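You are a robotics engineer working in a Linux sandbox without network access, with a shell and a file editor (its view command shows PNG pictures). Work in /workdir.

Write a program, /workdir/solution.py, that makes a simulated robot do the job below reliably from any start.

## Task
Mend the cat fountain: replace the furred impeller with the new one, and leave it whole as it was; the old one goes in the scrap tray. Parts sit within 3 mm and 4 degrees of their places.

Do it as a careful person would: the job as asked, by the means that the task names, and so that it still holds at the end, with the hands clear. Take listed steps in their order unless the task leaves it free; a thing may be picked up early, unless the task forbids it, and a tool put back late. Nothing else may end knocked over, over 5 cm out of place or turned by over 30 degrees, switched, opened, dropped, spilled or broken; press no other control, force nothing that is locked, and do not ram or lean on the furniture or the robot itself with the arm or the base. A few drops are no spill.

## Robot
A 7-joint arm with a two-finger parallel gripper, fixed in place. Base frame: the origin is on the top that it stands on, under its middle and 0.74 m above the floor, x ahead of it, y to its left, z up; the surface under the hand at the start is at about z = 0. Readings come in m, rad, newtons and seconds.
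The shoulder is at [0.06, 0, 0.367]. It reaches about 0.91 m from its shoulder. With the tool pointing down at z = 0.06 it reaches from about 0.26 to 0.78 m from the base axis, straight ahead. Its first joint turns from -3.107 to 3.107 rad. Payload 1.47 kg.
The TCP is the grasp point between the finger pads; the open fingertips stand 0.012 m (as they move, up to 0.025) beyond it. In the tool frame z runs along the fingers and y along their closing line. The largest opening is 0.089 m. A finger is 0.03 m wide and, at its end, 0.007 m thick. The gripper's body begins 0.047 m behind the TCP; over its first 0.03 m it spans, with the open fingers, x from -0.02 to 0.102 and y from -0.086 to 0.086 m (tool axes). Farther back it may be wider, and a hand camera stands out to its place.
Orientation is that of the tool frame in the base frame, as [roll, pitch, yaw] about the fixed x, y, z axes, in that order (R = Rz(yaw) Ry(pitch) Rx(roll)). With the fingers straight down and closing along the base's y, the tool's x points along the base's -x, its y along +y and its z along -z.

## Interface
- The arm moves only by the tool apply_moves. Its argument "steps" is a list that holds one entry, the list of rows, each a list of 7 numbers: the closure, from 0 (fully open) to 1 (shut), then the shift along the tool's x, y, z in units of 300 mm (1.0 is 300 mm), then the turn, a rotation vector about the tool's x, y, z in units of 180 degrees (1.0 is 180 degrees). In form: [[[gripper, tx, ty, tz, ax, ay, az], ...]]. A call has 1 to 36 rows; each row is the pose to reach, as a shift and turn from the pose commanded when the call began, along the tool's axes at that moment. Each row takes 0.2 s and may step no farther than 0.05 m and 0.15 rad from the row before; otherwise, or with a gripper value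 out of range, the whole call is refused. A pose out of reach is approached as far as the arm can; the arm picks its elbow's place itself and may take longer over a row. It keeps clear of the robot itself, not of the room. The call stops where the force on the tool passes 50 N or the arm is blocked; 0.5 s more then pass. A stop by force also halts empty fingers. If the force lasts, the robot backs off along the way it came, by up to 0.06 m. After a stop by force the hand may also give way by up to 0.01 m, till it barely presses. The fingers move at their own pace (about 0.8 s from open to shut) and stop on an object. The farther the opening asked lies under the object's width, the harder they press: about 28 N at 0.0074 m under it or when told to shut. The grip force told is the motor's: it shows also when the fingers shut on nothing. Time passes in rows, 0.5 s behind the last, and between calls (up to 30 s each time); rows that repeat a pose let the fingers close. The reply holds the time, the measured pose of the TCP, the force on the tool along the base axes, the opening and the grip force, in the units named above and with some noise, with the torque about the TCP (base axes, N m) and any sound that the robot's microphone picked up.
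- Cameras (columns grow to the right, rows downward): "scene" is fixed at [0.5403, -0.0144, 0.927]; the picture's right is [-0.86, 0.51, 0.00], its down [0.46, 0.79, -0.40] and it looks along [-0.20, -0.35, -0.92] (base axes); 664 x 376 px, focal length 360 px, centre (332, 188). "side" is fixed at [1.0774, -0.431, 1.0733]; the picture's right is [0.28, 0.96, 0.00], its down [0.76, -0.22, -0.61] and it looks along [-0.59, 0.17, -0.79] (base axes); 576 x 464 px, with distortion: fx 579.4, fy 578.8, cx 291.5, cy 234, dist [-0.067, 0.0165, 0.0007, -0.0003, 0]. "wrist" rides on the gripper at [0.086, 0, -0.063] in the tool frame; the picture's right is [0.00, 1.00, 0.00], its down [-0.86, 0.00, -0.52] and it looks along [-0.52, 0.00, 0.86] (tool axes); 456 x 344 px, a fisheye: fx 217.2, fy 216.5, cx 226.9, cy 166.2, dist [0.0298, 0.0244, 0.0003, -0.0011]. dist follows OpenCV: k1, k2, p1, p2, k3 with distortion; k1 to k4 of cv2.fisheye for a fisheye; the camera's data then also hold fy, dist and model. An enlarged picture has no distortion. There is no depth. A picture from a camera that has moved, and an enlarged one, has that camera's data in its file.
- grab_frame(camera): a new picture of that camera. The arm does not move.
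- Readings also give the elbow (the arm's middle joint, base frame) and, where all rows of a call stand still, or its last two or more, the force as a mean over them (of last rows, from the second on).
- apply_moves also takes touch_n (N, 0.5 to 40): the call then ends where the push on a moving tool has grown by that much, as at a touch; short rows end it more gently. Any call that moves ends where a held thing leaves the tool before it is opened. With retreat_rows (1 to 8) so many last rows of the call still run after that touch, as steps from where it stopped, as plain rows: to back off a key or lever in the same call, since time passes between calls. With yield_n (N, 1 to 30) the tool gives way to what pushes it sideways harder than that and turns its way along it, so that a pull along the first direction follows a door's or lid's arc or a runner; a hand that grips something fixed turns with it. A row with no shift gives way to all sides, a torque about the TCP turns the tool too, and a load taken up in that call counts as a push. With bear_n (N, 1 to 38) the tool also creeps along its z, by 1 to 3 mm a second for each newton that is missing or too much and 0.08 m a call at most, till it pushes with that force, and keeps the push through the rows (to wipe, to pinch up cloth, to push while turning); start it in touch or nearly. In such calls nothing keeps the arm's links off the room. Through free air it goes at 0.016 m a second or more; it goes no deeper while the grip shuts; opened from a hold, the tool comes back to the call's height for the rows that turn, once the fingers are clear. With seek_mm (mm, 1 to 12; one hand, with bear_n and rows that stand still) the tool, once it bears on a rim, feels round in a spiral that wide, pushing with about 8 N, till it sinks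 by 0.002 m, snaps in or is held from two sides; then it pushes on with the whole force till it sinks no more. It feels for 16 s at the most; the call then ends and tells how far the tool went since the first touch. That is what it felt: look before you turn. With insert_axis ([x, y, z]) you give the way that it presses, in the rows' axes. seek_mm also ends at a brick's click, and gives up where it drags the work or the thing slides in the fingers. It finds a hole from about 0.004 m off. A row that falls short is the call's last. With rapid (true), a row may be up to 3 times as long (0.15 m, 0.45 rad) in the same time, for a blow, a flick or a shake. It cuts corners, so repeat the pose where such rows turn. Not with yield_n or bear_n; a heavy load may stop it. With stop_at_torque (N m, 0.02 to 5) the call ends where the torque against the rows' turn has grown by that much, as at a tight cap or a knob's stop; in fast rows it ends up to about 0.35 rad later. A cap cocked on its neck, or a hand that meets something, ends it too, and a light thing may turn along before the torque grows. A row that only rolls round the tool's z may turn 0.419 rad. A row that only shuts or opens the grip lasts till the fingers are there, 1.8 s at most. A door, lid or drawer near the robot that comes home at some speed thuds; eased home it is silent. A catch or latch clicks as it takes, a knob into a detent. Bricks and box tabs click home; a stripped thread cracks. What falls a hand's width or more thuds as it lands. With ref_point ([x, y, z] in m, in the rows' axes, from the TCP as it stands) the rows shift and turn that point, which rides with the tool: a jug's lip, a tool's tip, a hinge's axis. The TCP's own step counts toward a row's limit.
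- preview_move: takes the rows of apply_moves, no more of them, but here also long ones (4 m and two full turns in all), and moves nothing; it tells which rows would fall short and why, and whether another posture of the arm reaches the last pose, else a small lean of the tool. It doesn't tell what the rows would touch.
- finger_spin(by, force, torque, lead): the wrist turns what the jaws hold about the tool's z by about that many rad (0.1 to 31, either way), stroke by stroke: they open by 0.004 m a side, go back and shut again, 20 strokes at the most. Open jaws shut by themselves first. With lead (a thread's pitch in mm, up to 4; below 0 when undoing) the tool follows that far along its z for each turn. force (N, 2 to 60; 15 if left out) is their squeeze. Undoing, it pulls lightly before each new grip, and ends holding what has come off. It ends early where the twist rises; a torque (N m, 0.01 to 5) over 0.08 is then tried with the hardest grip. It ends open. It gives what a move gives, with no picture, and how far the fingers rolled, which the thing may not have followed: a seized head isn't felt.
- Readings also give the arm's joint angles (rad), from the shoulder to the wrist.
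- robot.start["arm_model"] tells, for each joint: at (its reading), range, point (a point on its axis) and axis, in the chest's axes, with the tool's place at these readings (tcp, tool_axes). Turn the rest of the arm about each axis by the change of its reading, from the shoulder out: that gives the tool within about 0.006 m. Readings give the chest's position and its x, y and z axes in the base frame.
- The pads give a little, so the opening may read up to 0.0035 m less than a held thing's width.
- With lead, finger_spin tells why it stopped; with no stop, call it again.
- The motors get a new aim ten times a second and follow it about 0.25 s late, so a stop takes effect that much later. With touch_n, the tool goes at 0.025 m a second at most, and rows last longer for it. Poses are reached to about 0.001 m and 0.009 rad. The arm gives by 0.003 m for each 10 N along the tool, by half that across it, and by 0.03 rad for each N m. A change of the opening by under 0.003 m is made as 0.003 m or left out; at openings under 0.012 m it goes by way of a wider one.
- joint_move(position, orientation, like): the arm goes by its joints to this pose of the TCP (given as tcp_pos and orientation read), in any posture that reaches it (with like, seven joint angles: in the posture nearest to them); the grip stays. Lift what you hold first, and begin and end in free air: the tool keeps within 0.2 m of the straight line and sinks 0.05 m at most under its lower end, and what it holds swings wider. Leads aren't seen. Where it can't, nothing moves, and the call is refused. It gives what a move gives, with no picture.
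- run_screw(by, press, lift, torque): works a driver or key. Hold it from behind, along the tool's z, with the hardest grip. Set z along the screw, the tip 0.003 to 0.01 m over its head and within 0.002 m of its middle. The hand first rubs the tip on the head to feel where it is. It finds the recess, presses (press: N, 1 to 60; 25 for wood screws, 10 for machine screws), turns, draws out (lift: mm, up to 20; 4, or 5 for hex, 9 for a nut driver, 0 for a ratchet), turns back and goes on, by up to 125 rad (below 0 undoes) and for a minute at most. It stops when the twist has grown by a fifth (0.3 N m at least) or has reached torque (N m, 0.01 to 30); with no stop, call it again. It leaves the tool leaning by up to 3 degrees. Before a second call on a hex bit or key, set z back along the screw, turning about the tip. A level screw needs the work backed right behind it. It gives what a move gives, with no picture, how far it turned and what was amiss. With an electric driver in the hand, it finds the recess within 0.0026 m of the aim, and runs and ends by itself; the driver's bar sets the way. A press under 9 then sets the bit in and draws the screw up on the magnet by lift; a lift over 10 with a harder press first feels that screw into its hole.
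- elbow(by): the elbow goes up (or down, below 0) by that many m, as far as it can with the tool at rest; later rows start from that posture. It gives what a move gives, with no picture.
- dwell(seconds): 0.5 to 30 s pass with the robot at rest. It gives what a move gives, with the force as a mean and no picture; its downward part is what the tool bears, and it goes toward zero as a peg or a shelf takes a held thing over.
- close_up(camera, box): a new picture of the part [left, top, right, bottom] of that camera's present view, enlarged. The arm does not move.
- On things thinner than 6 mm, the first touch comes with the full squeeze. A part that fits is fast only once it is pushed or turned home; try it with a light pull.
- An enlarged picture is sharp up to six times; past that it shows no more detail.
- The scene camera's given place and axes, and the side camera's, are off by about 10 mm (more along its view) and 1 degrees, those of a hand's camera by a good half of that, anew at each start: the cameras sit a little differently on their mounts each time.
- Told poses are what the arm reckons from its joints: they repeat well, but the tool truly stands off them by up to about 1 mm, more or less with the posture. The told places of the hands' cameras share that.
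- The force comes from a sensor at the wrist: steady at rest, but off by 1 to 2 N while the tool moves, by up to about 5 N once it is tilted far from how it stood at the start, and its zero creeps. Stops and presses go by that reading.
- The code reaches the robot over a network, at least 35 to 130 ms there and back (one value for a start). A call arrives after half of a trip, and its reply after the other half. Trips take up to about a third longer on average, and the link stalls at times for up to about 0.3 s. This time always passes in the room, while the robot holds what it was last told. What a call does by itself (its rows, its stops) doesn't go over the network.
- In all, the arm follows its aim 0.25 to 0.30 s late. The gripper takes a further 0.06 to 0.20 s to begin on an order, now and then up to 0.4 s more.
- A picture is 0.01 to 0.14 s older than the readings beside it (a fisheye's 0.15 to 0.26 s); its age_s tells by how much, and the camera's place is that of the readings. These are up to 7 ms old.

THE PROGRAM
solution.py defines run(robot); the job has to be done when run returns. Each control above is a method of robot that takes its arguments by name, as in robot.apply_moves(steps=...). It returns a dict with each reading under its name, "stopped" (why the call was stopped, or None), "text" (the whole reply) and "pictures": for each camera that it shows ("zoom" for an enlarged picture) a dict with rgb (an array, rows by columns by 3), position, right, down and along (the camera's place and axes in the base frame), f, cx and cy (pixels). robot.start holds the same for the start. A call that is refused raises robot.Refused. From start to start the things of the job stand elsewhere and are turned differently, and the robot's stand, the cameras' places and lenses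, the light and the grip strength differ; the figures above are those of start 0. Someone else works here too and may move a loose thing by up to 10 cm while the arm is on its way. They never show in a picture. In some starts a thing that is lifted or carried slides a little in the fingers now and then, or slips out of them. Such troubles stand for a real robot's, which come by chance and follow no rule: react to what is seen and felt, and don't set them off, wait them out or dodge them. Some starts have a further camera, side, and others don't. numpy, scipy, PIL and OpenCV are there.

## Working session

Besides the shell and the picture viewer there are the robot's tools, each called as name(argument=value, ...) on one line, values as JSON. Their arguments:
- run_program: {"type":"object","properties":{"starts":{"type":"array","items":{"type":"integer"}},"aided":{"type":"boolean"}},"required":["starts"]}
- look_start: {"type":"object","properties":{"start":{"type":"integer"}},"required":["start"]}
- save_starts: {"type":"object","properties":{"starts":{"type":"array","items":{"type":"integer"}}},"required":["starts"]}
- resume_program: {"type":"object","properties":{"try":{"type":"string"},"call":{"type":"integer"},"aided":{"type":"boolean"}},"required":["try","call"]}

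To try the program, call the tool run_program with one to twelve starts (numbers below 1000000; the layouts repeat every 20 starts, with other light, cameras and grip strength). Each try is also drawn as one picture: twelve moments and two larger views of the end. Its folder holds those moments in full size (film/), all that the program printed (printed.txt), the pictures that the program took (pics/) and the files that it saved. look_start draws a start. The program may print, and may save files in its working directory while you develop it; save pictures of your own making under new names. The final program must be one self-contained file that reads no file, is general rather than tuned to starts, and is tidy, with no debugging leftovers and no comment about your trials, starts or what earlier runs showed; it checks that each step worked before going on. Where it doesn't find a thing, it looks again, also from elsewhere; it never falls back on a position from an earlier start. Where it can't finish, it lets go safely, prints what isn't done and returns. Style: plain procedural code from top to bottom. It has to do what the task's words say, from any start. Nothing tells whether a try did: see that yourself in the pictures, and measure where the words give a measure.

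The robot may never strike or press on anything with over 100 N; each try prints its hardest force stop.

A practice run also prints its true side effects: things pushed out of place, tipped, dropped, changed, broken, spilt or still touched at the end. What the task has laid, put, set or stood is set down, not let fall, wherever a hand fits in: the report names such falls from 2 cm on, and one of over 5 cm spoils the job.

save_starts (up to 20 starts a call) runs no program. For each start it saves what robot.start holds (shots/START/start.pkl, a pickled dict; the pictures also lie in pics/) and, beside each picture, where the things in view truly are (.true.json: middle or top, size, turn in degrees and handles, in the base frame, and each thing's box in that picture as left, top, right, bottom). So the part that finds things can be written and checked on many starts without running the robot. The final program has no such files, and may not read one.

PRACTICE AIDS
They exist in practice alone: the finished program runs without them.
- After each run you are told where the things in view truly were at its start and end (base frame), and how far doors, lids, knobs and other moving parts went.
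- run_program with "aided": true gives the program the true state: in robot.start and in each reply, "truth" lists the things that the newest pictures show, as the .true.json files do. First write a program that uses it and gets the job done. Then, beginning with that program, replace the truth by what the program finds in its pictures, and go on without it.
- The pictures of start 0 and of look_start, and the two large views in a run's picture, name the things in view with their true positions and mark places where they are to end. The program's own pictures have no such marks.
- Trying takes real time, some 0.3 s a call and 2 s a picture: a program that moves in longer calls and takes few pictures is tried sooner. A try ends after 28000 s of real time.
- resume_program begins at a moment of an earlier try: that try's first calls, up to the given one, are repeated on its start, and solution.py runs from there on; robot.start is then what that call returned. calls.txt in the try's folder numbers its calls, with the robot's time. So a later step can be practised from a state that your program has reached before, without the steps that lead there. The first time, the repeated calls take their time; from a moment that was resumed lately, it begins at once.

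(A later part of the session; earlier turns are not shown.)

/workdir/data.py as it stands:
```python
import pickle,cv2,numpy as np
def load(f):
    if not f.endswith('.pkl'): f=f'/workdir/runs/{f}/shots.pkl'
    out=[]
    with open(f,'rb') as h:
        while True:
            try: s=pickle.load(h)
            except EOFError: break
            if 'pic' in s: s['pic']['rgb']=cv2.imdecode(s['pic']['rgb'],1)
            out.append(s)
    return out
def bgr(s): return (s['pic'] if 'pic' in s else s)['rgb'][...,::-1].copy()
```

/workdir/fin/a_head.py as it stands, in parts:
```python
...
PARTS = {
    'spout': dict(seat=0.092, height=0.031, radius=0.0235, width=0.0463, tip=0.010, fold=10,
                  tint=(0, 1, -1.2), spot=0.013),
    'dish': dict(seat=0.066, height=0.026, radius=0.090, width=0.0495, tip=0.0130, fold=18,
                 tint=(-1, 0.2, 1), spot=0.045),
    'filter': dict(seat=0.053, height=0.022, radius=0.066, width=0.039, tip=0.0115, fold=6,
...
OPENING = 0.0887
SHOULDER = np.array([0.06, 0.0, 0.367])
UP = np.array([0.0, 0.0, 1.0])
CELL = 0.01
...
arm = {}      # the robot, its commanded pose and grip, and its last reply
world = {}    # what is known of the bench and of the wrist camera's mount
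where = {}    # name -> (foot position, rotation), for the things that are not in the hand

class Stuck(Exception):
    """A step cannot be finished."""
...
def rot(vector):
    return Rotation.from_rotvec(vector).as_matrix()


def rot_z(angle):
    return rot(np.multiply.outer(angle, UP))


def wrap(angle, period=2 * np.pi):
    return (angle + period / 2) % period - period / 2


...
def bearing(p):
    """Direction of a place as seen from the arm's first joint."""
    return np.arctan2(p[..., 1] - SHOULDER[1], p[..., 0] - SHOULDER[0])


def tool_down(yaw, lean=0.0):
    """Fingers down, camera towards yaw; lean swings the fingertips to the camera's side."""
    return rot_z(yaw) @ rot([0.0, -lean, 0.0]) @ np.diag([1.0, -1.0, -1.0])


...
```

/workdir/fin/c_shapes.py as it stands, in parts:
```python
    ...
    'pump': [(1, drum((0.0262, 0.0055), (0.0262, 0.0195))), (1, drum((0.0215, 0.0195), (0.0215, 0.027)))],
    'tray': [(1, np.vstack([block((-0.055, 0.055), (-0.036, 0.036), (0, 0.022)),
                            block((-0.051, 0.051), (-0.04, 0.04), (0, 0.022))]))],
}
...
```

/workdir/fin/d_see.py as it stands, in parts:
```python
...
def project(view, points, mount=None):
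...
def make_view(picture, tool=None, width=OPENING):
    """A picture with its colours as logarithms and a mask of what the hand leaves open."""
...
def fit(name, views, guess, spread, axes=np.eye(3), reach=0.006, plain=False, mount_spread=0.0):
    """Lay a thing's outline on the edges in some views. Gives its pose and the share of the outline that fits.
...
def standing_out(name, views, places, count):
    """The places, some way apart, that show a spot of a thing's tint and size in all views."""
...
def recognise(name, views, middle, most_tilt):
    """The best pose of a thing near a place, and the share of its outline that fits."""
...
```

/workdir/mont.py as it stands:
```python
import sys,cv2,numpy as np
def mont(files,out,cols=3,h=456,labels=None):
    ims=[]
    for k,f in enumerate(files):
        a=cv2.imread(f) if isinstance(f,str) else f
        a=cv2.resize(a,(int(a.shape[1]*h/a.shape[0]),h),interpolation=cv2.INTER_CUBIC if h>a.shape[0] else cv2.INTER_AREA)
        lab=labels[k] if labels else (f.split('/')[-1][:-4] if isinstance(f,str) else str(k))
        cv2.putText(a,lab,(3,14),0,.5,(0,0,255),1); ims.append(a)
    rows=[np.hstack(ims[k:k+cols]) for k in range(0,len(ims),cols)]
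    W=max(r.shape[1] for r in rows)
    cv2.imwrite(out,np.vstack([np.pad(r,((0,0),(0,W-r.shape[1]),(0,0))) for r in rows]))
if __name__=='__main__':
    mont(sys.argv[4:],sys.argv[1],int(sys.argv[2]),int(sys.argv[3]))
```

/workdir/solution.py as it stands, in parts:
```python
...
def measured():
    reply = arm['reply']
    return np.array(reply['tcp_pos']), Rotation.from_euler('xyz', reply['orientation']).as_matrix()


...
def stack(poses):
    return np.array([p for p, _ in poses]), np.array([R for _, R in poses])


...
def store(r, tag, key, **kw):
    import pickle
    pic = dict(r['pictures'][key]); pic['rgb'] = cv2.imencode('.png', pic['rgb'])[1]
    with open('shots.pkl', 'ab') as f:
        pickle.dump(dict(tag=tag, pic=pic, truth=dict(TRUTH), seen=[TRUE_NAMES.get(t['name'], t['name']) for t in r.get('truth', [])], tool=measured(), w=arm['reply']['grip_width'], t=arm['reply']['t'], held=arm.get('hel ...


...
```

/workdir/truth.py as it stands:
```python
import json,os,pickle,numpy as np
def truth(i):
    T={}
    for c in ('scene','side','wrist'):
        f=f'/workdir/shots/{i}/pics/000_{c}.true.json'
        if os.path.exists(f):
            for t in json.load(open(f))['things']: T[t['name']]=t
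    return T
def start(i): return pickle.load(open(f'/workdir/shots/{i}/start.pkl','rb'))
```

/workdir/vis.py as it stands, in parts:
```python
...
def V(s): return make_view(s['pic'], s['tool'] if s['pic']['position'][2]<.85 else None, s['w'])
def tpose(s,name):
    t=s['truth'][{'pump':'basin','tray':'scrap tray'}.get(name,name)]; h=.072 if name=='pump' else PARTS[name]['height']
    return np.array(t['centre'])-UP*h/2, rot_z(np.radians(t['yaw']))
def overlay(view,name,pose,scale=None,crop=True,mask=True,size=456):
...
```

View /workdir/v1.png

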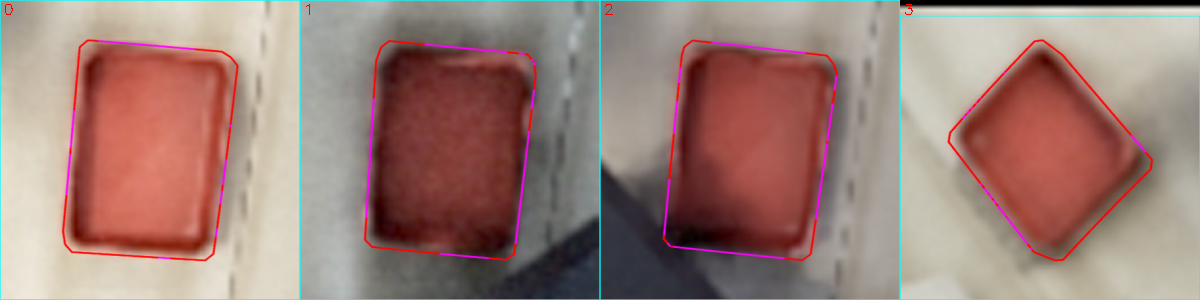

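```bash
cd /workdir/fin && sed -i 's/block((-0.055, 0.055), (-0.036, 0.036), (0, 0.022))/block((-0.054, 0.054), (-0.033, 0.033), (0, 0.022))/; s/block((-0.051, 0.051), (-0.04, 0.04), (0, 0.022))/block((-0.048, 0.048), (-0.039, 0.039), (0, 0.022))/' c_shapes.py && cat > b_move.py <<'P'
# ---------------------------------------------------------------- moving

def measured():
    reply = arm['reply']
    return np.array(reply['tcp_pos']), Rotation.from_euler('xyz', reply['orientation']).as_matrix()


def force():
    reply = arm['reply']
    return np.array(reply.get('mean force', reply['ft_force']))


def follow(poses, **options):
    """Run through tool poses, one a row. False if the arm stopped or fell short."""
    for first in range(0, len(poses), 36):
        chunk = poses[first:first + 36]
        p0, R0 = arm['p'], arm['R']
        closure = np.clip(1 - arm['width'] / OPENING, 0, 1)
        rows = [[closure, *(R0.T @ (p - p0) / 0.3), *(Rotation.from_matrix(R0.T @ R).as_rotvec() / np.pi)]
                for p, R in chunk]
        reply = arm['reply'] = arm['robot'].apply_moves(steps=[np.array(rows).tolist()], **options)
        arm['heard'] += ' '.join(line for line in reply['text'].split('\n') if line.startswith('heard'))
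        arm['p'], arm['R'] = chunk[-1]
        log(reply)  #DEBUG
        if reply['stopped'] or 'out of reach' in reply['text']:
            arm['p'], arm['R'] = measured()
            return False
    return True


def catch_up():
    """In free air the arm stands where it was sent, so its readings correct the record of that."""
    p, R = measured()
    arm['p'] = arm['p'] + 0.5 * (p - arm['p'])
    arm['R'] = arm['R'] @ rot(0.5 * Rotation.from_matrix(arm['R'].T @ R).as_rotvec())


def move(p, R=None, step=0.03, rest=1, **options):
    """A straight move, then some rows at rest."""
    p0, R0 = arm['p'], arm['R']
    turn = Rotation.from_matrix(R0.T @ (R0 if R is None else R)).as_rotvec()
    count = int(max(np.linalg.norm(p - p0) / step, np.linalg.norm(turn) / 0.12)) + 1
    shares = [*np.linspace(0, 1, count + 1)[1:], *[1.0] * rest]
    return follow([(p0 + (p - p0) * s, R0 @ rot(turn * s)) for s in shares], **options)


def settle(p, R, within=0.0006):
    """Move to a pose close by, and correct until the readings agree with it."""
    for _ in range(3):
        catch_up()
        move(p, R, step=0.01, rest=2)
        if np.linalg.norm(p - measured()[0]) < within:
            break


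def shift_up(by, **options):
    return move(arm['p'] + by * UP, **options)


def set_fingers(width):
    arm['width'] = width
    follow([(arm['p'], arm['R'])])


def swing(start, end, count):
    """Poses from one tool pose to another that keep off the arm's foot and the wrist's stops."""
    (p0, R0), (p1, R1) = start, end
    b0 = bearing(p0)
    sweep = bearing(p1) - b0
    spin = sweep + wrap(facing(R1) - bearing(p1)) - wrap(facing(R0) - b0)
    tilt = Rotation.from_matrix(R0.T @ rot_z(-spin) @ R1).as_rotvec()
    least = min(radial(p0), radial(p1), 0.3)
    poses = []
    for s in np.linspace(0, 1, count + 1)[1:]:
        p = p0 + (p1 - p0) * s
        p = p + (p - SHOULDER) * [1, 1, 0] * max(0.0, least / radial(p) - 1)
        poses.append((p, rot_z(spin * s) @ R0 @ rot(tilt * s)))
    return poses


def glide(start, end):
    """swing() in as many rows as a smooth move takes."""
    fine = [start] + swing(start, end, 20)
    length = max(max(np.linalg.norm(b[0] - a[0]) / 0.035, Rotation.from_matrix(a[1].T @ b[1]).magnitude() / 0.13)
                 for a, b in zip(fine, fine[1:]))
    return swing(start, end, int(20 * length) + 1)


def lookout(way, out=0.3, aside=0.0, lean=0.3):
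    """A tool pose high over the bench, so far out along a bearing and so far aside of it."""
    p = SHOULDER * [1, 1, 0] + rot_z(way) @ [out, aside, LOOKOUT_HEIGHT]
    return p, tool_down(bearing(p), lean)


def unwind(way):
    """Go by the joints to the lookout on a bearing, in the arm's plain posture."""
    if arm['p'][2] < LOOKOUT_HEIGHT - 0.05:
        shift_up(LOOKOUT_HEIGHT - 0.05 - arm['p'][2])
    p, R = lookout(way)
    reply = arm['reply'] = arm['robot'].joint_move(
        position=p.tolist(), orientation=Rotation.from_matrix(R).as_euler('xyz').tolist(),
        like=[float(way), -0.3, 0, 1.4, 0, 1.4, 0])
    log(reply)  #DEBUG
    arm['p'], arm['R'] = measured() if reply['stopped'] else (p, R)
    move(arm['p'])


P
python3 - <<'P'
s=open('a_head.py').read()
s=s.replace('''def tool_down(''','''def radial(p):
    """Distance of a place from the arm's first joint, on the level."""
    return np.linalg.norm((p - SHOULDER)[..., :2], axis=-1)


def facing(R):
    """The way that the camera's side of a tool faces, from the fingers' closing line."""
    return np.arctan2(R[..., 0, 1], -R[..., 1, 1])


def tool_down(''')
s=s.replace("UP = np.array","LOOKOUT_HEIGHT = 0.41\nUP = np.array")
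open('a_head.py','w').write(s)
P
cat > e_look.py <<'P'
# ---------------------------------------------------------------- looking

def look(around=None):
    """A view from the wrist camera, enlarged if the given points take up little of its picture."""
    tool, box = measured(), None
    if around is not None:
        first = arm['robot'].start
        turn = tool[1] @ Rotation.from_euler('xyz', first['orientation']).as_matrix().T
        camera = dict(first['pictures']['wrist'], **{'on hand': True})
        camera.update({axis: turn @ camera[axis] for axis in ('right', 'down', 'along')},
                      position=tool[0] + turn @ (camera['position'] - np.array(first['tcp_pos'])))
        pixels, size = project(camera, around), np.array(camera['rgb'].shape[1::-1])
        half = max(np.ptp(pixels, axis=0).max() / 2, 38)
        if half < 115:
            middle = np.clip((pixels.min(axis=0) + pixels.max(axis=0)) / 2, half, size - half)
            box = [*(middle - half).tolist(), *(middle + half).tolist()]
    if box:
        reply = arm['robot'].close_up(camera='wrist', box=box)
    else:
        reply = arm['robot'].grab_frame(camera='wrist')
    store(reply, 'zoom' if box else 'wrist')  #DEBUG
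    return make_view(reply['pictures']['zoom' if box else 'wrist'], tool, arm['reply']['grip_width'])


def patch(middle, half, step, heights):
    """A grid of places around one."""
    steps = np.arange(-half, half + step / 2, step)
    return np.stack(np.meshgrid(middle[0] + steps, middle[1] + steps, heights), axis=-1).reshape(-1, 3)


def find_fountain():
    """Look over the part of the bench that the scene camera shows. Gives the dish's pose."""
    scene = arm['robot'].start['pictures']['scene']
    way = bearing(np.array(scene['position']) - np.array(scene['along']) * scene['position'][2] / scene['along'][2])
    for aside in (0.0, 0.4, -0.4):
        unwind(way + aside)
        move(*lookout(way + aside, 0.38), rest=2)
        views = [look()]
        for middle in standing_out('dish', views, patch(arm['p'], 0.6, 0.01, [0.079]), 4):
            pose, support = recognise('dish', views, middle, 0)
            if support > 0.4:
                return pose
    raise Stuck('the fountain was not found')


def calibrate(dish):
    """Find how the wrist camera sits on its mount, by turning the hand over the dish. Gives the dish's pose."""
    foot, views = dish[0], []
    way = bearing(foot)
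    p = foot - rot_z(way) @ [max(radial(foot) - 0.66, 0), 0, 0] + 0.115 * UP
    follow(glide((arm['p'], arm['R']), (p + 0.12 * UP, tool_down(way + 2.1))))
    for roll in (2.1, 0.7, -0.7, -2.1):
        move(p, tool_down(way + roll), rest=2)
        views.append(look())
    shift_up(0.12)
    middle = np.mean([recognise('dish', [view], foot + 0.013 * UP, 0)[0][0] for view in views], axis=0)
    dish = middle * [1, 1, 0] + PARTS['dish']['seat'] * UP, dish[1]
    for reach in (0.016, 0.008, 0.004):
        dish, support = fit('dish', views, dish, [0.01, 0.01, 0.0002, 0.004, 0.004, 0.1], reach=reach, mount_spread=1)
    note('CALIB', (world['mount'] * 1000).round(1), 'sup %.2f' % support)  #DEBUG
    if support < 0.5:
        raise Stuck('the dish is not seen well enough')
    return dish


def overview(foot):
    """Views of the bench from high up around the fountain."""
    way, out, views = bearing(foot), min(radial(foot), 0.55), []
    for place in ((out, -0.15, 0.4), (out + 0.02, 0.0, 0.45), (out, 0.15, 0.4), (0.3, 0.15, 0.2), (0.26, 0.0, 0.1),
                  (0.3, -0.15, 0.2)):
        path = glide((arm['p'], arm['R']), lookout(way, *place))
        follow(path + path[-1:] * 2)
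        views.append(look())
    return views


P
cat > z_debug.py <<'P'


def dbg(*a):
    with open('log.txt','a') as f: print(*a,file=f)


def note(*a):
    dbg('[%.1f #%d]' % (arm['reply']['t'], DBG['shots'] - 1), *a)


def log(r):
    extra = [l for l in r['text'].split('\n') if l.split(':')[0] not in ('t','tcp_pos','orientation','ft_force','wrist_torque','grip_width','finger_force','joint angles','elbow','chest position','chest axes','mean force') and not l.startswith(('joints allow','stopped in'))]
    dbg('   .', r['t'], r['tcp_pos'], 'F', r.get('mean force', r['ft_force']), 'w', r['grip_width'], r['finger_force'], 'q', np.round(r['joint angles'], 1).tolist(), (r['stopped'] or '')[:60], *extra)


TRUE_NAMES = {'flower spout': 'spout', 'drinking dish': 'dish', 'carbon filter': 'filter', 'filter carrier': 'carrier', 'pump cover': 'cover', 'furred impeller': 'old impeller', 'new impeller': 'new impeller', 'fountain basin': 'basin'}
TRUTH = {}
DBG = dict(shots=0, seen=[])


def store(r, key):
    import pickle
    DBG['seen'] = []
    for t in (arm['robot'].start.get('truth', []) if not TRUTH else []) + r.get('truth', []):
        TRUTH[TRUE_NAMES.get(t['name'], t['name'])] = t; DBG['seen'].append(TRUE_NAMES.get(t['name'], t['name']))
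    pic = dict(r['pictures'][key]); pic['rgb'] = cv2.imencode('.png', pic['rgb'])[1]
    with open('shots.pkl', 'ab') as f:
        pickle.dump(dict(tag=key, pic=pic, truth=dict(TRUTH), seen=DBG['seen'], tool=measured(), w=arm['reply']['grip_width'], t=arm['reply']['t'], held=arm.get('held'), where=dict(where), mount=world['mount'].copy()), f)
    DBG['shots'] += 1
P
cat > run_survey.py <<'P'
def run(robot):
    arm.update(robot=robot, reply=robot.start, width=OPENING, heard='')
    arm['p'], arm['R'] = measured()
    world['mount'] = np.zeros(6)
    dish = calibrate(find_fountain())
    overview(dish[0])
    print((world['mount'] * 1000).round(1), (dish[0] - TRUTH['dish']['centre'] + 0.013 * UP).round(4))
P
cat a_head.py b_move.py c_shapes.py d_see.py e_look.py run_survey.py z_debug.py > ../solution.py; cd ..; python3 -c "import solution"
```

```text
(no output)
```

run_program(starts=[40,49], aided=true)

```text
start 40: the program ran to its end; ended at 42 s after 27 calls; force stops 0; side effects: none; picture: runs/011_start40/film.png
truly, at the start (base frame, m): fountain basin middle [0.496, -0.318, 0.036], turned 74.0 degrees; new impeller middle [0.636, -0.213, 0.014], turned 44.0 degrees; drinking dish middle [0.496, -0.318, 0.079], turned 74.0 degrees; flower spout middle [0.496, -0.318, 0.108], turned 74.0 degrees; scrap tray inside top [0.226, -0.113, 0.004], turned -45.0 degrees; jade cutting middle [0.41, -0.043, 0.094], turned -27.0 degrees; scrap tray middle [0.226, -0.113, 0.011], turned 135.0 degrees; cat fountain leaflet middle [0.297, -0.47, 0.133], turned 132.0 degrees
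truly, at the end (base frame, m): fountain basin middle [0.496, -0.318, 0.036], turned 74.0 degrees; new impeller middle [0.636, -0.213, 0.014], turned 44.0 degrees; drinking dish middle [0.496, -0.318, 0.079], turned 74.0 degrees; flower spout middle [0.496, -0.318, 0.108], turned 74.0 degrees; scrap tray inside top [0.226, -0.113, 0.004], turned -45.0 degrees; cat fountain leaflet middle [0.297, -0.47, 0.133], turned 132.0 degrees; cedar ring middle [0.057, -0.226, 0.008], turned -136.0 degrees; scrap tray middle [0.226, -0.113, 0.011], turned 135.0 degrees
[ -0.6  -7.3  -2.9 -17.2   1.5   1.5] [-0.0004  0.0009  0.    ]

start 49: the program ran to its end; ended at 40 s after 26 calls; force stops 0; side effects: none; picture: runs/011_start49/film.png
truly, at the start (base frame, m): fountain basin middle [0.363, -0.611, 0.036], turned 154.0 degrees; new impeller middle [0.377, -0.339, 0.014], turned -35.0 degrees; drinking dish middle [0.363, -0.611, 0.079], turned 154.0 degrees; flower spout middle [0.363, -0.611, 0.108], turned 154.0 degrees; scrap tray inside top [0.085, -0.325, 0.004], turned -45.0 degrees; jade cutting middle [0.269, -0.255, 0.094], turned -27.0 degrees
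truly, at the end (base frame, m): fountain basin middle [0.363, -0.611, 0.036], turned 154.0 degrees; new impeller middle [0.377, -0.339, 0.014], turned -35.0 degrees; drinking dish middle [0.363, -0.611, 0.079], turned 154.0 degrees; flower spout middle [0.363, -0.611, 0.108], turned 154.0 degrees; scrap tray inside top [0.085, -0.325, 0.004], turned -45.0 degrees; scrap tray middle [0.085, -0.325, 0.011], turned 135.0 degrees; jade cutting middle [0.269, -0.255, 0.094], turned -27.0 degrees; cedar ring middle [-0.085, -0.438, 0.008], turned -136.0 degrees
[ 3.3 -5.   7.1  5.6 -0.5 -3.2] [-0.0006 -0.0009  0.    ]
```

run_program(starts=[41,42,43,44,45,46,47,48,50], aided=true)

```text
start 41: the program ran to its end; ended at 42 s after 27 calls; force stops 0; side effects: none; picture: runs/012_start41/film.png
truly, at the start (base frame, m): fountain basin middle [0.462, -0.353, 0.036], turned 130.0 degrees; new impeller middle [0.581, -0.535, 0.014], turned 120.0 degrees; drinking dish middle [0.462, -0.353, 0.079], turned 130.0 degrees; flower spout middle [0.462, -0.353, 0.108], turned 130.0 degrees; scrap tray inside top [0.191, -0.219, 0.004], turned -45.0 degrees; jade cutting middle [0.375, -0.149, 0.094], turned -27.0 degrees
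truly, at the end (base frame, m): fountain basin middle [0.462, -0.353, 0.036], turned 130.0 degrees; new impeller middle [0.581, -0.535, 0.014], turned 120.0 degrees; drinking dish middle [0.462, -0.353, 0.079], turned 130.0 degrees; flower spout middle [0.462, -0.353, 0.108], turned 130.0 degrees; scrap tray inside top [0.191, -0.219, 0.004], turned -45.0 degrees; cat fountain leaflet middle [0.187, -0.553, 0.133], turned 133.0 degrees; scrap tray middle [0.191, -0.219, 0.011], turned 135.0 degrees; jade cutting middle [0.375, -0.149, 0.094], turned -27.0 degrees; cedar ring middle [0.021, -0.332, 0.008], turned -136.0 degrees
[  0.4   5.8  -2.2 -18.1  -1.6  -1.3] [ 0.001   0.0008 -0.    ]

start 42: the program crashed; ended at 1 s after 2 calls; force stops 0; side effects: none; picture: runs/012_start42/film.png
truly, at the start (base frame, m): fountain basin middle [0.173, -0.491, 0.036], turned 59.0 degrees; new impeller middle [0.204, -0.655, 0.014], turned -109.0 degrees; drinking dish middle [0.173, -0.491, 0.079], turned 59.0 degrees; flower spout middle [0.173, -0.491, 0.108], turned 59.0 degrees; scrap tray inside top [0.08, -0.19, 0.004], turned -90.0 degrees; jade cutting middle [0.26, -0.27, 0.094], turned -73.0 degrees; scrap tray middle [0.08, -0.19, 0.011], turned 90.0 degrees; cedar ring middle [-0.12, -0.15, 0.008], turned 179.0 degrees; cat fountain leaflet middle [-0.121, -0.576, 0.133], turned 96.0 degrees
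truly, at the end (base frame, m): fountain basin middle [0.173, -0.491, 0.036], turned 59.0 degrees; new impeller middle [0.204, -0.655, 0.014], turned -109.0 degrees; drinking dish middle [0.173, -0.491, 0.079], turned 59.0 degrees; flower spout middle [0.173, -0.491, 0.108], turned 59.0 degrees; scrap tray inside top [0.08, -0.19, 0.004], turned -90.0 degrees; jade cutting middle [0.26, -0.27, 0.094], turned -73.0 degrees; scrap tray middle [0.08, -0.19, 0.011], turned 90.0 degrees
Traceback (most recent call last):
  File "solution.py", line 569, in run
    dish = calibrate(find_fountain())
                     ~~~~~~~~~~~~~^^
  File "solution.py", line 524, in find_fountain
    unwind(way + aside)
    ~~~~~~^^^^^^^^^^^^^
  File "solution.py", line 190, in unwind
    reply = arm['reply'] = arm['robot'].joint_move(
                           ~~~~~~~~~~~~~~~~~~~~~~~^
Refused: it found no way there; nothing moved

start 43: the program ran to its end; ended at 44 s after 27 calls; force stops 0; side effects: none; picture: runs/012_start43/film.png
truly, at the start (base frame, m): fountain basin middle [0.485, -0.378, 0.036], turned -173.0 degrees; new impeller middle [0.58, -0.579, 0.014], turned -168.0 degrees; drinking dish middle [0.485, -0.378, 0.079], turned -173.0 degrees; flower spout middle [0.485, -0.378, 0.108], turned -173.0 degrees; scrap tray inside top [0.191, -0.148, 0.004], turned -45.0 degrees; cat fountain leaflet middle [0.206, -0.455, 0.133], turned 137.0 degrees; cedar ring middle [0.021, -0.262, 0.008], turned -136.0 degrees; scrap tray middle [0.191, -0.148, 0.011], turned 135.0 degrees
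truly, at the end (base frame, m): fountain basin middle [0.485, -0.378, 0.036], turned -173.0 degrees; new impeller middle [0.58, -0.579, 0.014], turned -168.0 degrees; drinking dish middle [0.485, -0.378, 0.079], turned -173.0 degrees; flower spout middle [0.485, -0.378, 0.108], turned -173.0 degrees; scrap tray inside top [0.191, -0.148, 0.004], turned -45.0 degrees; cat fountain leaflet middle [0.206, -0.455, 0.133], turned 137.0 degrees; scrap tray middle [0.191, -0.148, 0.011], turned 135.0 degrees; cedar ring middle [0.021, -0.262, 0.008], turned -136.0 degrees
[  2.6   2.1 -11.4 -18.5   5.7   2.1] [ 0.0003  0.0005 -0.    ]

start 44: the program ran to its end; ended at 40 s after 27 calls; force stops 0; side effects: none; picture: runs/012_start44/film.png
truly, at the start (base frame, m): fountain basin middle [0.428, 0.099, 0.036], turned 13.0 degrees; new impeller middle [0.307, -0.094, 0.014], turned -26.0 degrees; drinking dish middle [0.428, 0.099, 0.079], turned 13.0 degrees; flower spout middle [0.428, 0.099, 0.108], turned 13.0 degrees; scrap tray inside top [0.76, 0.12, 0.004], turned 180.0 degrees; jade cutting middle [0.68, -0.06, 0.094], turned -163.0 degrees
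truly, at the end (base frame, m): fountain basin middle [0.428, 0.099, 0.036], turned 13.0 degrees; new impeller middle [0.307, -0.094, 0.014], turned -26.0 degrees; drinking dish middle [0.428, 0.099, 0.079], turned 13.0 degrees; flower spout middle [0.428, 0.099, 0.108], turned 13.0 degrees; scrap tray inside top [0.76, 0.12, 0.004], turned 180.0 degrees
[  5.6   0.3   4.8 -12.    1.6  -0.4] [ 0.0015 -0.0001  0.    ]

start 45: the program ran to its end; ended at 41 s after 26 calls; force stops 0; side effects: none; picture: runs/012_start45/film.png
truly, at the start (base frame, m): fountain basin middle [0.175, -0.526, 0.036], turned 40.0 degrees; new impeller middle [0.258, -0.734, 0.014], turned 120.0 degrees; drinking dish middle [0.175, -0.526, 0.079], turned 40.0 degrees; flower spout middle [0.175, -0.526, 0.108], turned 40.0 degrees; scrap tray inside top [0.08, -0.19, 0.004], turned -90.0 degrees; jade cutting middle [0.26, -0.27, 0.094], turned -73.0 degrees; scrap tray middle [0.08, -0.19, 0.011], turned 90.0 degrees
truly, at the end (base frame, m): fountain basin middle [0.175, -0.526, 0.036], turned 40.0 degrees; new impeller middle [0.258, -0.734, 0.014], turned 120.0 degrees; drinking dish middle [0.175, -0.526, 0.079], turned 40.0 degrees; flower spout middle [0.175, -0.526, 0.108], turned 40.0 degrees; scrap tray inside top [0.08, -0.19, 0.004], turned -90.0 degrees; scrap tray middle [0.08, -0.19, 0.011], turned 90.0 degrees; jade cutting middle [0.26, -0.27, 0.094], turned -73.0 degrees; cat fountain leaflet middle [-0.185, -0.498, 0.133], turned 101.0 degrees
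[  2.3   1.    0.9 -25.9  -7.7  -5. ] [-0.0007 -0.0001  0.    ]

start 46: the program ran to its end; ended at 42 s after 27 calls; force stops 0; side effects: none; picture: runs/012_start46/film.png
truly, at the start (base frame, m): fountain basin middle [0.443, -0.317, 0.036], turned 147.0 degrees; new impeller middle [0.613, -0.142, 0.014], turned 110.0 degrees; drinking dish middle [0.443, -0.317, 0.079], turned 147.0 degrees; flower spout middle [0.443, -0.317, 0.108], turned 147.0 degrees; scrap tray inside top [0.191, -0.078, 0.004], turned -45.0 degrees; jade cutting middle [0.375, -0.007, 0.094], turned -27.0 degrees; scrap tray middle [0.191, -0.078, 0.011], turned 135.0 degrees
truly, at the end (base frame, m): fountain basin middle [0.443, -0.317, 0.036], turned 147.0 degrees; new impeller middle [0.613, -0.142, 0.014], turned 110.0 degrees; drinking dish middle [0.443, -0.317, 0.079], turned 147.0 degrees; flower spout middle [0.443, -0.317, 0.108], turned 147.0 degrees; scrap tray inside top [0.191, -0.078, 0.004], turned -45.0 degrees; cat fountain leaflet middle [0.267, -0.481, 0.133], turned 133.0 degrees
[ -0.7  -6.1 -27.2 -26.2  -0.2  -0.4] [ 0.0002  0.0013 -0.    ]

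start 47: the program crashed; ended at 0 s after 1 calls; force stops 0; side effects: none; picture: runs/012_start47/film.png
truly, at the start (base frame, m): fountain basin middle [0.363, 0.381, 0.036], turned -146.0 degrees; new impeller middle [0.414, 0.701, 0.014], turned -163.0 degrees; drinking dish middle [0.363, 0.381, 0.079], turned -146.0 degrees; flower spout middle [0.363, 0.381, 0.108], turned -146.0 degrees; scrap tray inside top [0.184, 0.156, 0.004], turned 45.0 degrees; jade cutting middle [0.114, 0.339, 0.094], turned 62.0 degrees; scrap tray middle [0.184, 0.156, 0.011], turned -135.0 degrees
truly, at the end (base frame, m): fountain basin middle [0.363, 0.381, 0.036], turned -146.0 degrees; new impeller middle [0.414, 0.701, 0.014], turned -163.0 degrees; drinking dish middle [0.363, 0.381, 0.079], turned -146.0 degrees; flower spout middle [0.363, 0.381, 0.108], turned -146.0 degrees; scrap tray inside top [0.184, 0.156, 0.004], turned 45.0 degrees; jade cutting middle [0.114, 0.339, 0.094], turned 62.0 degrees; scrap tray middle [0.184, 0.156, 0.011], turned -135.0 degrees
Traceback (most recent call last):
  File "solution.py", line 569, in run
    dish = calibrate(find_fountain())
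                     ~~~~~~~~~~~~~^^
  File "solution.py", line 524, in find_fountain
    unwind(way + aside)
    ~~~~~~^^^^^^^^^^^^^
  File "solution.py", line 190, in unwind
    reply = arm['reply'] = arm['robot'].joint_move(
                           ~~~~~~~~~~~~~~~~~~~~~~~^
Refused: it found no way there; nothing moved

start 48: the program ran to its end; ended at 44 s after 27 calls; force stops 0; side effects: none; picture: runs/012_start48/film.png
truly, at the start (base frame, m): fountain basin middle [0.121, -0.569, 0.036], turned 70.0 degrees; new impeller middle [0.333, -0.626, 0.014], turned -17.0 degrees; drinking dish middle [0.121, -0.569, 0.079], turned 70.0 degrees; flower spout middle [0.121, -0.569, 0.108], turned 70.0 degrees; scrap tray inside top [0.08, -0.19, 0.004], turned -90.0 degrees; jade cutting middle [0.26, -0.27, 0.094], turned -73.0 degrees; scrap tray middle [0.08, -0.19, 0.011], turned 90.0 degrees
truly, at the end (base frame, m): fountain basin middle [0.121, -0.569, 0.036], turned 70.0 degrees; new impeller middle [0.333, -0.626, 0.014], turned -17.0 degrees; drinking dish middle [0.121, -0.569, 0.079], turned 70.0 degrees; flower spout middle [0.121, -0.569, 0.108], turned 70.0 degrees; scrap tray inside top [0.08, -0.19, 0.004], turned -90.0 degrees; cat fountain leaflet middle [-0.141, -0.5, 0.133], turned 80.0 degrees; scrap tray middle [0.08, -0.19, 0.011], turned 90.0 degrees; jade cutting middle [0.26, -0.27, 0.094], turned -73.0 degrees; cedar ring middle [-0.12, -0.15, 0.008], turned 179.0 degrees
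[  4.    1.5   3.5 -24.4 -11.3  -6.7] [ 0.0001 -0.0011  0.    ]

start 50: the program ran to its end; ended at 43 s after 27 calls; force stops 0; side effects: none; picture: runs/012_start50/film.png
truly, at the start (base frame, m): fountain basin middle [0.588, -0.251, 0.036], turned 114.0 degrees; new impeller middle [0.691, -0.357, 0.014], turned -129.0 degrees; drinking dish middle [0.588, -0.251, 0.079], turned 114.0 degrees; flower spout middle [0.588, -0.251, 0.108], turned 114.0 degrees; scrap tray inside top [0.297, -0.113, 0.004], turned -45.0 degrees; jade cutting middle [0.481, -0.043, 0.094], turned -27.0 degrees; scrap tray middle [0.297, -0.113, 0.011], turned 135.0 degrees
truly, at the end (base frame, m): fountain basin middle [0.588, -0.251, 0.036], turned 114.0 degrees; new impeller middle [0.691, -0.357, 0.014], turned -129.0 degrees; drinking dish middle [0.588, -0.251, 0.079], turned 114.0 degrees; flower spout middle [0.588, -0.251, 0.108], turned 114.0 degrees; scrap tray inside top [0.297, -0.113, 0.004], turned -45.0 degrees; cat fountain leaflet middle [0.439, -0.454, 0.133], turned 132.0 degrees; cedar ring middle [0.127, -0.226, 0.008], turned -136.0 degrees; scrap tray middle [0.297, -0.113, 0.011], turned 135.0 degrees
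[ -2.6  -4.2 -10.8  -6.1   3.4   2.8] [ 0.0001 -0.0013 -0.    ]
```

run_program(starts=[51,52,53,54,55,56,57,58,59], aided=true)

```text
start 51: the program ran to its end; ended at 42 s after 27 calls; force stops 0; side effects: none; picture: runs/013_start51/film.png
truly, at the start (base frame, m): fountain basin middle [0.408, -0.346, 0.036], turned 120.0 degrees; new impeller middle [0.651, -0.251, 0.014], turned -162.0 degrees; drinking dish middle [0.408, -0.346, 0.079], turned 120.0 degrees; flower spout middle [0.408, -0.346, 0.108], turned 120.0 degrees; scrap tray inside top [0.191, -0.148, 0.004], turned -45.0 degrees; jade cutting middle [0.375, -0.078, 0.094], turned -27.0 degrees; scrap tray middle [0.191, -0.148, 0.011], turned 135.0 degrees
truly, at the end (base frame, m): fountain basin middle [0.408, -0.346, 0.036], turned 120.0 degrees; new impeller middle [0.651, -0.251, 0.014], turned -162.0 degrees; drinking dish middle [0.408, -0.346, 0.079], turned 120.0 degrees; flower spout middle [0.408, -0.346, 0.108], turned 120.0 degrees; scrap tray inside top [0.191, -0.148, 0.004], turned -45.0 degrees; cat fountain leaflet middle [0.168, -0.481, 0.133], turned 131.0 degrees; cedar ring middle [0.021, -0.262, 0.008], turned -136.0 degrees; scrap tray middle [0.191, -0.148, 0.011], turned 135.0 degrees
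[ -1.3  -0.4  -8.9 -14.2  -3.7  -3. ] [-0.0001  0.0005 -0.    ]

start 52: the program ran to its end; ended at 41 s after 26 calls; force stops 0; side effects: none; picture: runs/013_start52/film.png
truly, at the start (base frame, m): fountain basin middle [0.325, -0.539, 0.036], turned 166.0 degrees; new impeller middle [0.49, -0.592, 0.014], turned -176.0 degrees; drinking dish middle [0.325, -0.539, 0.079], turned 166.0 degrees; flower spout middle [0.325, -0.539, 0.108], turned 166.0 degrees; scrap tray inside top [0.085, -0.325, 0.004], turned -45.0 degrees; cedar ring middle [-0.085, -0.438, 0.008], turned -136.0 degrees; scrap tray middle [0.085, -0.325, 0.011], turned 135.0 degrees
truly, at the end (base frame, m): fountain basin middle [0.325, -0.539, 0.036], turned 166.0 degrees; new impeller middle [0.49, -0.592, 0.014], turned -176.0 degrees; drinking dish middle [0.325, -0.539, 0.079], turned 166.0 degrees; flower spout middle [0.325, -0.539, 0.108], turned 166.0 degrees; scrap tray inside top [0.085, -0.325, 0.004], turned -45.0 degrees; scrap tray middle [0.085, -0.325, 0.011], turned 135.0 degrees; jade cutting middle [0.269, -0.255, 0.094], turned -27.0 degrees; cedar ring middle [-0.085, -0.438, 0.008], turned -136.0 degrees
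[  6.4  -4.7   5.4 -12.8   1.3  -2.9] [-0.0006 -0.0002  0.    ]

start 53: the program ran to its end; ended at 40 s after 26 calls; force stops 0; side effects: none; picture: runs/013_start53/film.png
truly, at the start (base frame, m): fountain basin middle [0.582, -0.282, 0.036], turned -171.0 degrees; new impeller middle [0.545, -0.465, 0.014], turned -35.0 degrees; drinking dish middle [0.582, -0.282, 0.079], turned -171.0 degrees; flower spout middle [0.582, -0.282, 0.108], turned -171.0 degrees; scrap tray inside top [0.262, -0.148, 0.004], turned -45.0 degrees; cat fountain leaflet middle [0.275, -0.525, 0.133], turned 135.0 degrees; cedar ring middle [0.092, -0.262, 0.008], turned -136.0 degrees; scrap tray middle [0.262, -0.148, 0.011], turned 135.0 degrees
truly, at the end (base frame, m): fountain basin middle [0.582, -0.282, 0.036], turned -171.0 degrees; new impeller middle [0.545, -0.465, 0.014], turned -35.0 degrees; drinking dish middle [0.582, -0.282, 0.079], turned -171.0 degrees; flower spout middle [0.582, -0.282, 0.108], turned -171.0 degrees; scrap tray inside top [0.262, -0.148, 0.004], turned -45.0 degrees; cat fountain leaflet middle [0.275, -0.525, 0.133], turned 135.0 degrees; scrap tray middle [0.262, -0.148, 0.011], turned 135.0 degrees; cedar ring middle [0.092, -0.262, 0.008], turned -136.0 degrees; jade cutting middle [0.445, -0.078, 0.094], turned -27.0 degrees
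[ -6.   -8.4  -1.7 -23.7 -10.3  -4.5] [-0.0013 -0.0007  0.    ]

start 54: the program crashed; ended at 2 s after 2 calls; force stops 0; side effects: none; picture: runs/013_start54/film.png
truly, at the start (base frame, m): fountain basin middle [0.343, 0.352, 0.036], turned 111.0 degrees; new impeller middle [0.156, 0.472, 0.014], turned -159.0 degrees; drinking dish middle [0.343, 0.352, 0.079], turned 111.0 degrees; flower spout middle [0.343, 0.352, 0.108], turned 111.0 degrees; scrap tray inside top [0.18, 0.66, 0.004], turned -90.0 degrees; cat fountain leaflet middle [-0.003, 0.442, 0.133], turned 93.0 degrees; cedar ring middle [-0.02, 0.7, 0.008], turned 179.0 degrees; scrap tray middle [0.18, 0.66, 0.011], turned 90.0 degrees; jade cutting middle [0.36, 0.58, 0.094], turned -73.0 degrees
truly, at the end (base frame, m): fountain basin middle [0.343, 0.352, 0.036], turned 111.0 degrees; new impeller middle [0.156, 0.472, 0.014], turned -159.0 degrees; drinking dish middle [0.343, 0.352, 0.079], turned 111.0 degrees; flower spout middle [0.343, 0.352, 0.108], turned 111.0 degrees; scrap tray inside top [0.18, 0.66, 0.004], turned -90.0 degrees; cat fountain leaflet middle [-0.003, 0.442, 0.133], turned 93.0 degrees; cedar ring middle [-0.02, 0.7, 0.008], turned 179.0 degrees
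Traceback (most recent call last):
  File "solution.py", line 569, in run
    dish = calibrate(find_fountain())
                     ~~~~~~~~~~~~~^^
  File "solution.py", line 524, in find_fountain
    unwind(way + aside)
    ~~~~~~^^^^^^^^^^^^^
  File "solution.py", line 190, in unwind
    reply = arm['reply'] = arm['robot'].joint_move(
                           ~~~~~~~~~~~~~~~~~~~~~~~^
Refused: it found no way there; nothing moved

start 55: the program ran to its end; ended at 44 s after 26 calls; force stops 0; side effects: none; picture: runs/013_start55/film.png
truly, at the start (base frame, m): fountain basin middle [0.527, -0.262, 0.036], turned 122.0 degrees; new impeller middle [0.362, -0.289, 0.014], turned 109.0 degrees; drinking dish middle [0.527, -0.262, 0.079], turned 122.0 degrees; flower spout middle [0.527, -0.262, 0.108], turned 122.0 degrees; scrap tray inside top [0.191, -0.148, 0.004], turned -45.0 degrees; jade cutting middle [0.375, -0.078, 0.094], turned -27.0 degrees; cat fountain leaflet middle [0.323, -0.509, 0.133], turned 121.0 degrees; scrap tray middle [0.191, -0.148, 0.011], turned 135.0 degrees
truly, at the end (base frame, m): fountain basin middle [0.527, -0.262, 0.036], turned 122.0 degrees; new impeller middle [0.362, -0.289, 0.014], turned 109.0 degrees; drinking dish middle [0.527, -0.262, 0.079], turned 122.0 degrees; flower spout middle [0.527, -0.262, 0.108], turned 122.0 degrees; scrap tray inside top [0.191, -0.148, 0.004], turned -45.0 degrees; cat fountain leaflet middle [0.323, -0.509, 0.133], turned 121.0 degrees; jade cutting middle [0.375, -0.078, 0.094], turned -27.0 degrees; scrap tray middle [0.191, -0.148, 0.011], turned 135.0 degrees
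[ -0.5  -4.1  -5.  -10.4   5.    4.2] [-0.0008 -0.     -0.    ]

start 56: the program ran to its end; ended at 40 s after 26 calls; force stops 0; side effects: none; picture: runs/013_start56/film.png
truly, at the start (base frame, m): fountain basin middle [0.417, -0.438, 0.036], turned 136.0 degrees; new impeller middle [0.436, -0.596, 0.014], turned 157.0 degrees; drinking dish middle [0.417, -0.438, 0.079], turned 136.0 degrees; flower spout middle [0.417, -0.438, 0.108], turned 136.0 degrees; scrap tray inside top [0.085, -0.325, 0.004], turned -45.0 degrees; cedar ring middle [-0.085, -0.438, 0.008], turned -136.0 degrees; scrap tray middle [0.085, -0.325, 0.011], turned 135.0 degrees
truly, at the end (base frame, m): fountain basin middle [0.417, -0.438, 0.036], turned 136.0 degrees; new impeller middle [0.436, -0.596, 0.014], turned 157.0 degrees; drinking dish middle [0.417, -0.438, 0.079], turned 136.0 degrees; flower spout middle [0.417, -0.438, 0.108], turned 136.0 degrees; scrap tray inside top [0.085, -0.325, 0.004], turned -45.0 degrees; jade cutting middle [0.269, -0.255, 0.094], turned -27.0 degrees; scrap tray middle [0.085, -0.325, 0.011], turned 135.0 degrees
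[  2.1  -8.1   2.7 -30.9  -3.4  -1.4] [0.0001 0.0012 0.    ]

start 57: the program ran to its end; ended at 41 s after 27 calls; force stops 0; side effects: none; picture: runs/013_start57/film.png
truly, at the start (base frame, m): fountain basin middle [0.22, -0.593, 0.036], turned 116.0 degrees; new impeller middle [0.103, -0.774, 0.014], turned -84.0 degrees; drinking dish middle [0.22, -0.593, 0.079], turned 116.0 degrees; flower spout middle [0.22, -0.593, 0.108], turned 116.0 degrees; scrap tray inside top [0.13, -0.29, 0.004], turned -90.0 degrees; jade cutting middle [0.31, -0.37, 0.094], turned -73.0 degrees; scrap tray middle [0.13, -0.29, 0.011], turned 90.0 degrees
truly, at the end (base frame, m): fountain basin middle [0.22, -0.593, 0.036], turned 116.0 degrees; new impeller middle [0.103, -0.774, 0.014], turned -84.0 degrees; drinking dish middle [0.22, -0.593, 0.079], turned 116.0 degrees; flower spout middle [0.22, -0.593, 0.108], turned 116.0 degrees; scrap tray inside top [0.13, -0.29, 0.004], turned -90.0 degrees; scrap tray middle [0.13, -0.29, 0.011], turned 90.0 degrees; jade cutting middle [0.31, -0.37, 0.094], turned -73.0 degrees; cedar ring middle [-0.07, -0.25, 0.008], turned 179.0 degrees
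[  1.5  -2.    5.1 -25.1   1.4   0.4] [-0.0006 -0.0008  0.    ]

start 58: the program ran to its end; ended at 46 s after 27 calls; force stops 0; side effects: none; picture: runs/013_start58/film.png
truly, at the start (base frame, m): fountain basin middle [0.424, -0.294, 0.036], turned 136.0 degrees; new impeller middle [0.243, -0.257, 0.014], turned -158.0 degrees; drinking dish middle [0.424, -0.294, 0.079], turned 136.0 degrees; flower spout middle [0.424, -0.294, 0.108], turned 136.0 degrees; scrap tray inside top [0.085, -0.184, 0.004], turned -45.0 degrees; jade cutting middle [0.269, -0.113, 0.094], turned -27.0 degrees; cat fountain leaflet middle [0.236, -0.495, 0.133], turned 126.0 degrees; scrap tray middle [0.085, -0.184, 0.011], turned 135.0 degrees
truly, at the end (base frame, m): fountain basin middle [0.424, -0.294, 0.036], turned 136.0 degrees; new impeller middle [0.243, -0.257, 0.014], turned -158.0 degrees; drinking dish middle [0.424, -0.294, 0.079], turned 136.0 degrees; flower spout middle [0.424, -0.294, 0.108], turned 136.0 degrees; scrap tray inside top [0.085, -0.184, 0.004], turned -45.0 degrees; cat fountain leaflet middle [0.236, -0.495, 0.133], turned 126.0 degrees; jade cutting middle [0.269, -0.113, 0.094], turned -27.0 degrees; scrap tray middle [0.085, -0.184, 0.011], turned 135.0 degrees
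[ -0.5   3.3   4.7 -10.    0.6   2.3] [ 0.0001 -0.      0.    ]

start 59: the program ran to its end; ended at 44 s after 27 calls; force stops 0; side effects: none; picture: runs/013_start59/film.png
truly, at the start (base frame, m): fountain basin middle [0.448, 0.097, 0.036], turned -1.0 degrees; new impeller middle [0.227, -0.084, 0.014], turned -108.0 degrees; drinking dish middle [0.448, 0.097, 0.079], turned -1.0 degrees; flower spout middle [0.448, 0.097, 0.108], turned -1.0 degrees; scrap tray inside top [0.76, 0.12, 0.004], turned 180.0 degrees; jade cutting middle [0.68, -0.06, 0.094], turned -163.0 degrees
truly, at the end (base frame, m): fountain basin middle [0.448, 0.097, 0.036], turned -1.0 degrees; new impeller middle [0.227, -0.084, 0.014], turned -108.0 degrees; drinking dish middle [0.448, 0.097, 0.079], turned -1.0 degrees; flower spout middle [0.448, 0.097, 0.108], turned -1.0 degrees; scrap tray inside top [0.76, 0.12, 0.004], turned 180.0 degrees
[-1.  -2.7  3.6  1.3  8.3  4.4] [0.0016 0.0002 0.    ]
```

```bash
cd /workdir && python3 - <<'P'
from truth import start
import numpy as np
print([np.round(j['range'],2).tolist() for j in start(0)['arm_model']['joints']] if 'joints' in start(0)['arm_model'] else start(0)['arm_model'])
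for i in (2,7,14,4,19): s=start(i); print(i,s['tcp_pos'],s['orientation'],s['joint angles'])
P
cat > e.py <<'P'
from vis import *
import glob,pickle
runs=[r.split('/')[1] for r in sorted(glob.glob('runs/01[123]_*/shots.pkl'))]
D={r:load(r) for r in runs}
for tint in ((-1,.2,1),(-1,.5,1),(-.5,.5,1)):
  PARTS['dish']['tint']=tint
  for sel in ('near','all'):
    R=[];M={}
    for r in runs:
        S=D[r]; world['mount']=S[-1]['mount'].copy(); g=tpose(S[-1],'dish'); t=g
        vs=[V(s) for s in (S[-10:-6] if sel=='near' else S[-10:])]
        for reach in (.012,.008,.004): g,sup=fit('dish',vs,g,[.01,.01,.0002,.004,.004,.1],reach=reach,mount_spread=1)
        R.append(np.r_[world['mount']*1000,(g[0]-t[0])*1000,sup*10]); M[r]=world['mount']
    print(tint,sel,'mean',np.mean(R,0).round(1),'sd',np.std(R,0).round(1))
  if tint[:2]==(-1,.5): pickle.dump(M,open('mounts2.pkl','wb')); ims=[overlay(V(S[-8]),'dish',g,size=600),overlay(V(S[-5]),'dish',g,size=600)]
mont(ims,'v1.png',2,600)
P
python3 e.py
```

```text
{'at': [-1.46468, -0.09058, 0.03054, 1.99735, 0.00297, 1.23447, 1.70588], 'range': [[-3.05433, 3.05433], [-2.02458, 2.05949], [-3.05433, 3.05433], [-0.05236, 3.15905], [-3.05433, 3.05433], [-1.65806, 3.10669], [-3.05433, 3.05433]], 'point': [[0.06, 0.0, 0.0], [0.06, 0.0, 0.0], [0.0572, 0.0264, 0.2918], [0.0643, -0.0254, 0.2966], [0.1117, -0.3711, 0.2568], [0.1117, -0.3711, 0.2568], [0.122, -0.4464, 0.1598]], 'axis': [[0.0, 0.0, 1.0], [0.9944, 0.1059, 0.0], [-0.0096, 0.0899, 0.9959], [0.9907, 0.1361, -0.0028], [0.1276, -0.9354, -0.3298], [0.9908, 0.1351, 0.0], [0.0, -0.0002, -1.0]], 'slides': [False, False, False, False, False, False, False], 'tcp': [0.122, -0.4465, 0.01], 'tool_axes': [[-1.0, -0.0004, 0.0], [-0.0004, 1.0, -0.0002], [0.0, -0.0002, -1.0]]}
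2 [0.0099, -0.468, 0.2944] [3.141, 0.0, -3.141] [-1.658, 0.038, -0.019, 2.094, 0.0, 1.011, 1.464]
7 [0.3969, 0.0146, 0.3681] [3.141, -0.002, 3.14] [1.325, -0.946, -0.902, 2.318, -0.689, 1.545, -2.428]
14 [0.4417, 0.1364, 0.2913] [-3.14, 0.0, 3.141] [1.639, -0.497, -1.182, 2.306, -0.52, 1.1, -2.382]
4 [0.4329, 0.3129, 0.3153] [-3.141, 0.0, 3.141] [0.585, 0.068, 0.117, 1.995, -0.01, 1.079, -2.436]
19 [0.4653, 0.2066, 0.3352] [-3.14, 0.002, 3.14] [0.349, -0.054, 0.122, 2.079, 0.005, 1.117, -2.674]
(-1, 0.2, 1) near mean [  1.   -2.6  -2.  -17.3  -1.   -0.8  -0.    0.    0.    8.3] sd [ 3.1  4.3  8.5 10.7  5.3  3.2  0.8  0.8  0.   0.4]
(-1, 0.2, 1) all mean [ 0.6  1.  -0.3  1.4  0.7 -0.2 -0.   0.  -0.1  7.1] sd [3.1 4.5 8.5 6.3 7.7 5.5 0.8 0.8 0.1 0.2]
(-1, 0.5, 1) near mean [ 0.7  0.8 -0.3  3.7  0.1 -0.2  0.1  0.1  0.   9.6] sd [2.7 4.5 8.3 6.9 5.3 3.6 0.8 0.8 0.  0.2]
(-1, 0.5, 1) all mean [ 0.6 -0.1  0.6 -0.2  0.8 -0.7  0.1  0.   0.1  8. ] sd [3.1 4.4 8.3 6.5 7.9 5.2 0.8 0.8 0.1 0.4]
(-0.5, 0.5, 1) near mean [  1.2 -11.   -2.  -64.5  -2.5  -1.8   0.1   0.1   0.    6.9] sd [ 3.5  4.1  8.2  7.4 11.   7.3  0.8  0.8  0.   0.2]
(-0.5, 0.5, 1) all mean [ 0.7  4.2 -2.6  6.2 -0.1 -0.9 -0.   0.1 -0.1  5.7] sd [2.9 5.6 9.  7.9 8.1 5.4 0.8 0.8 0.1 0.7]
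```

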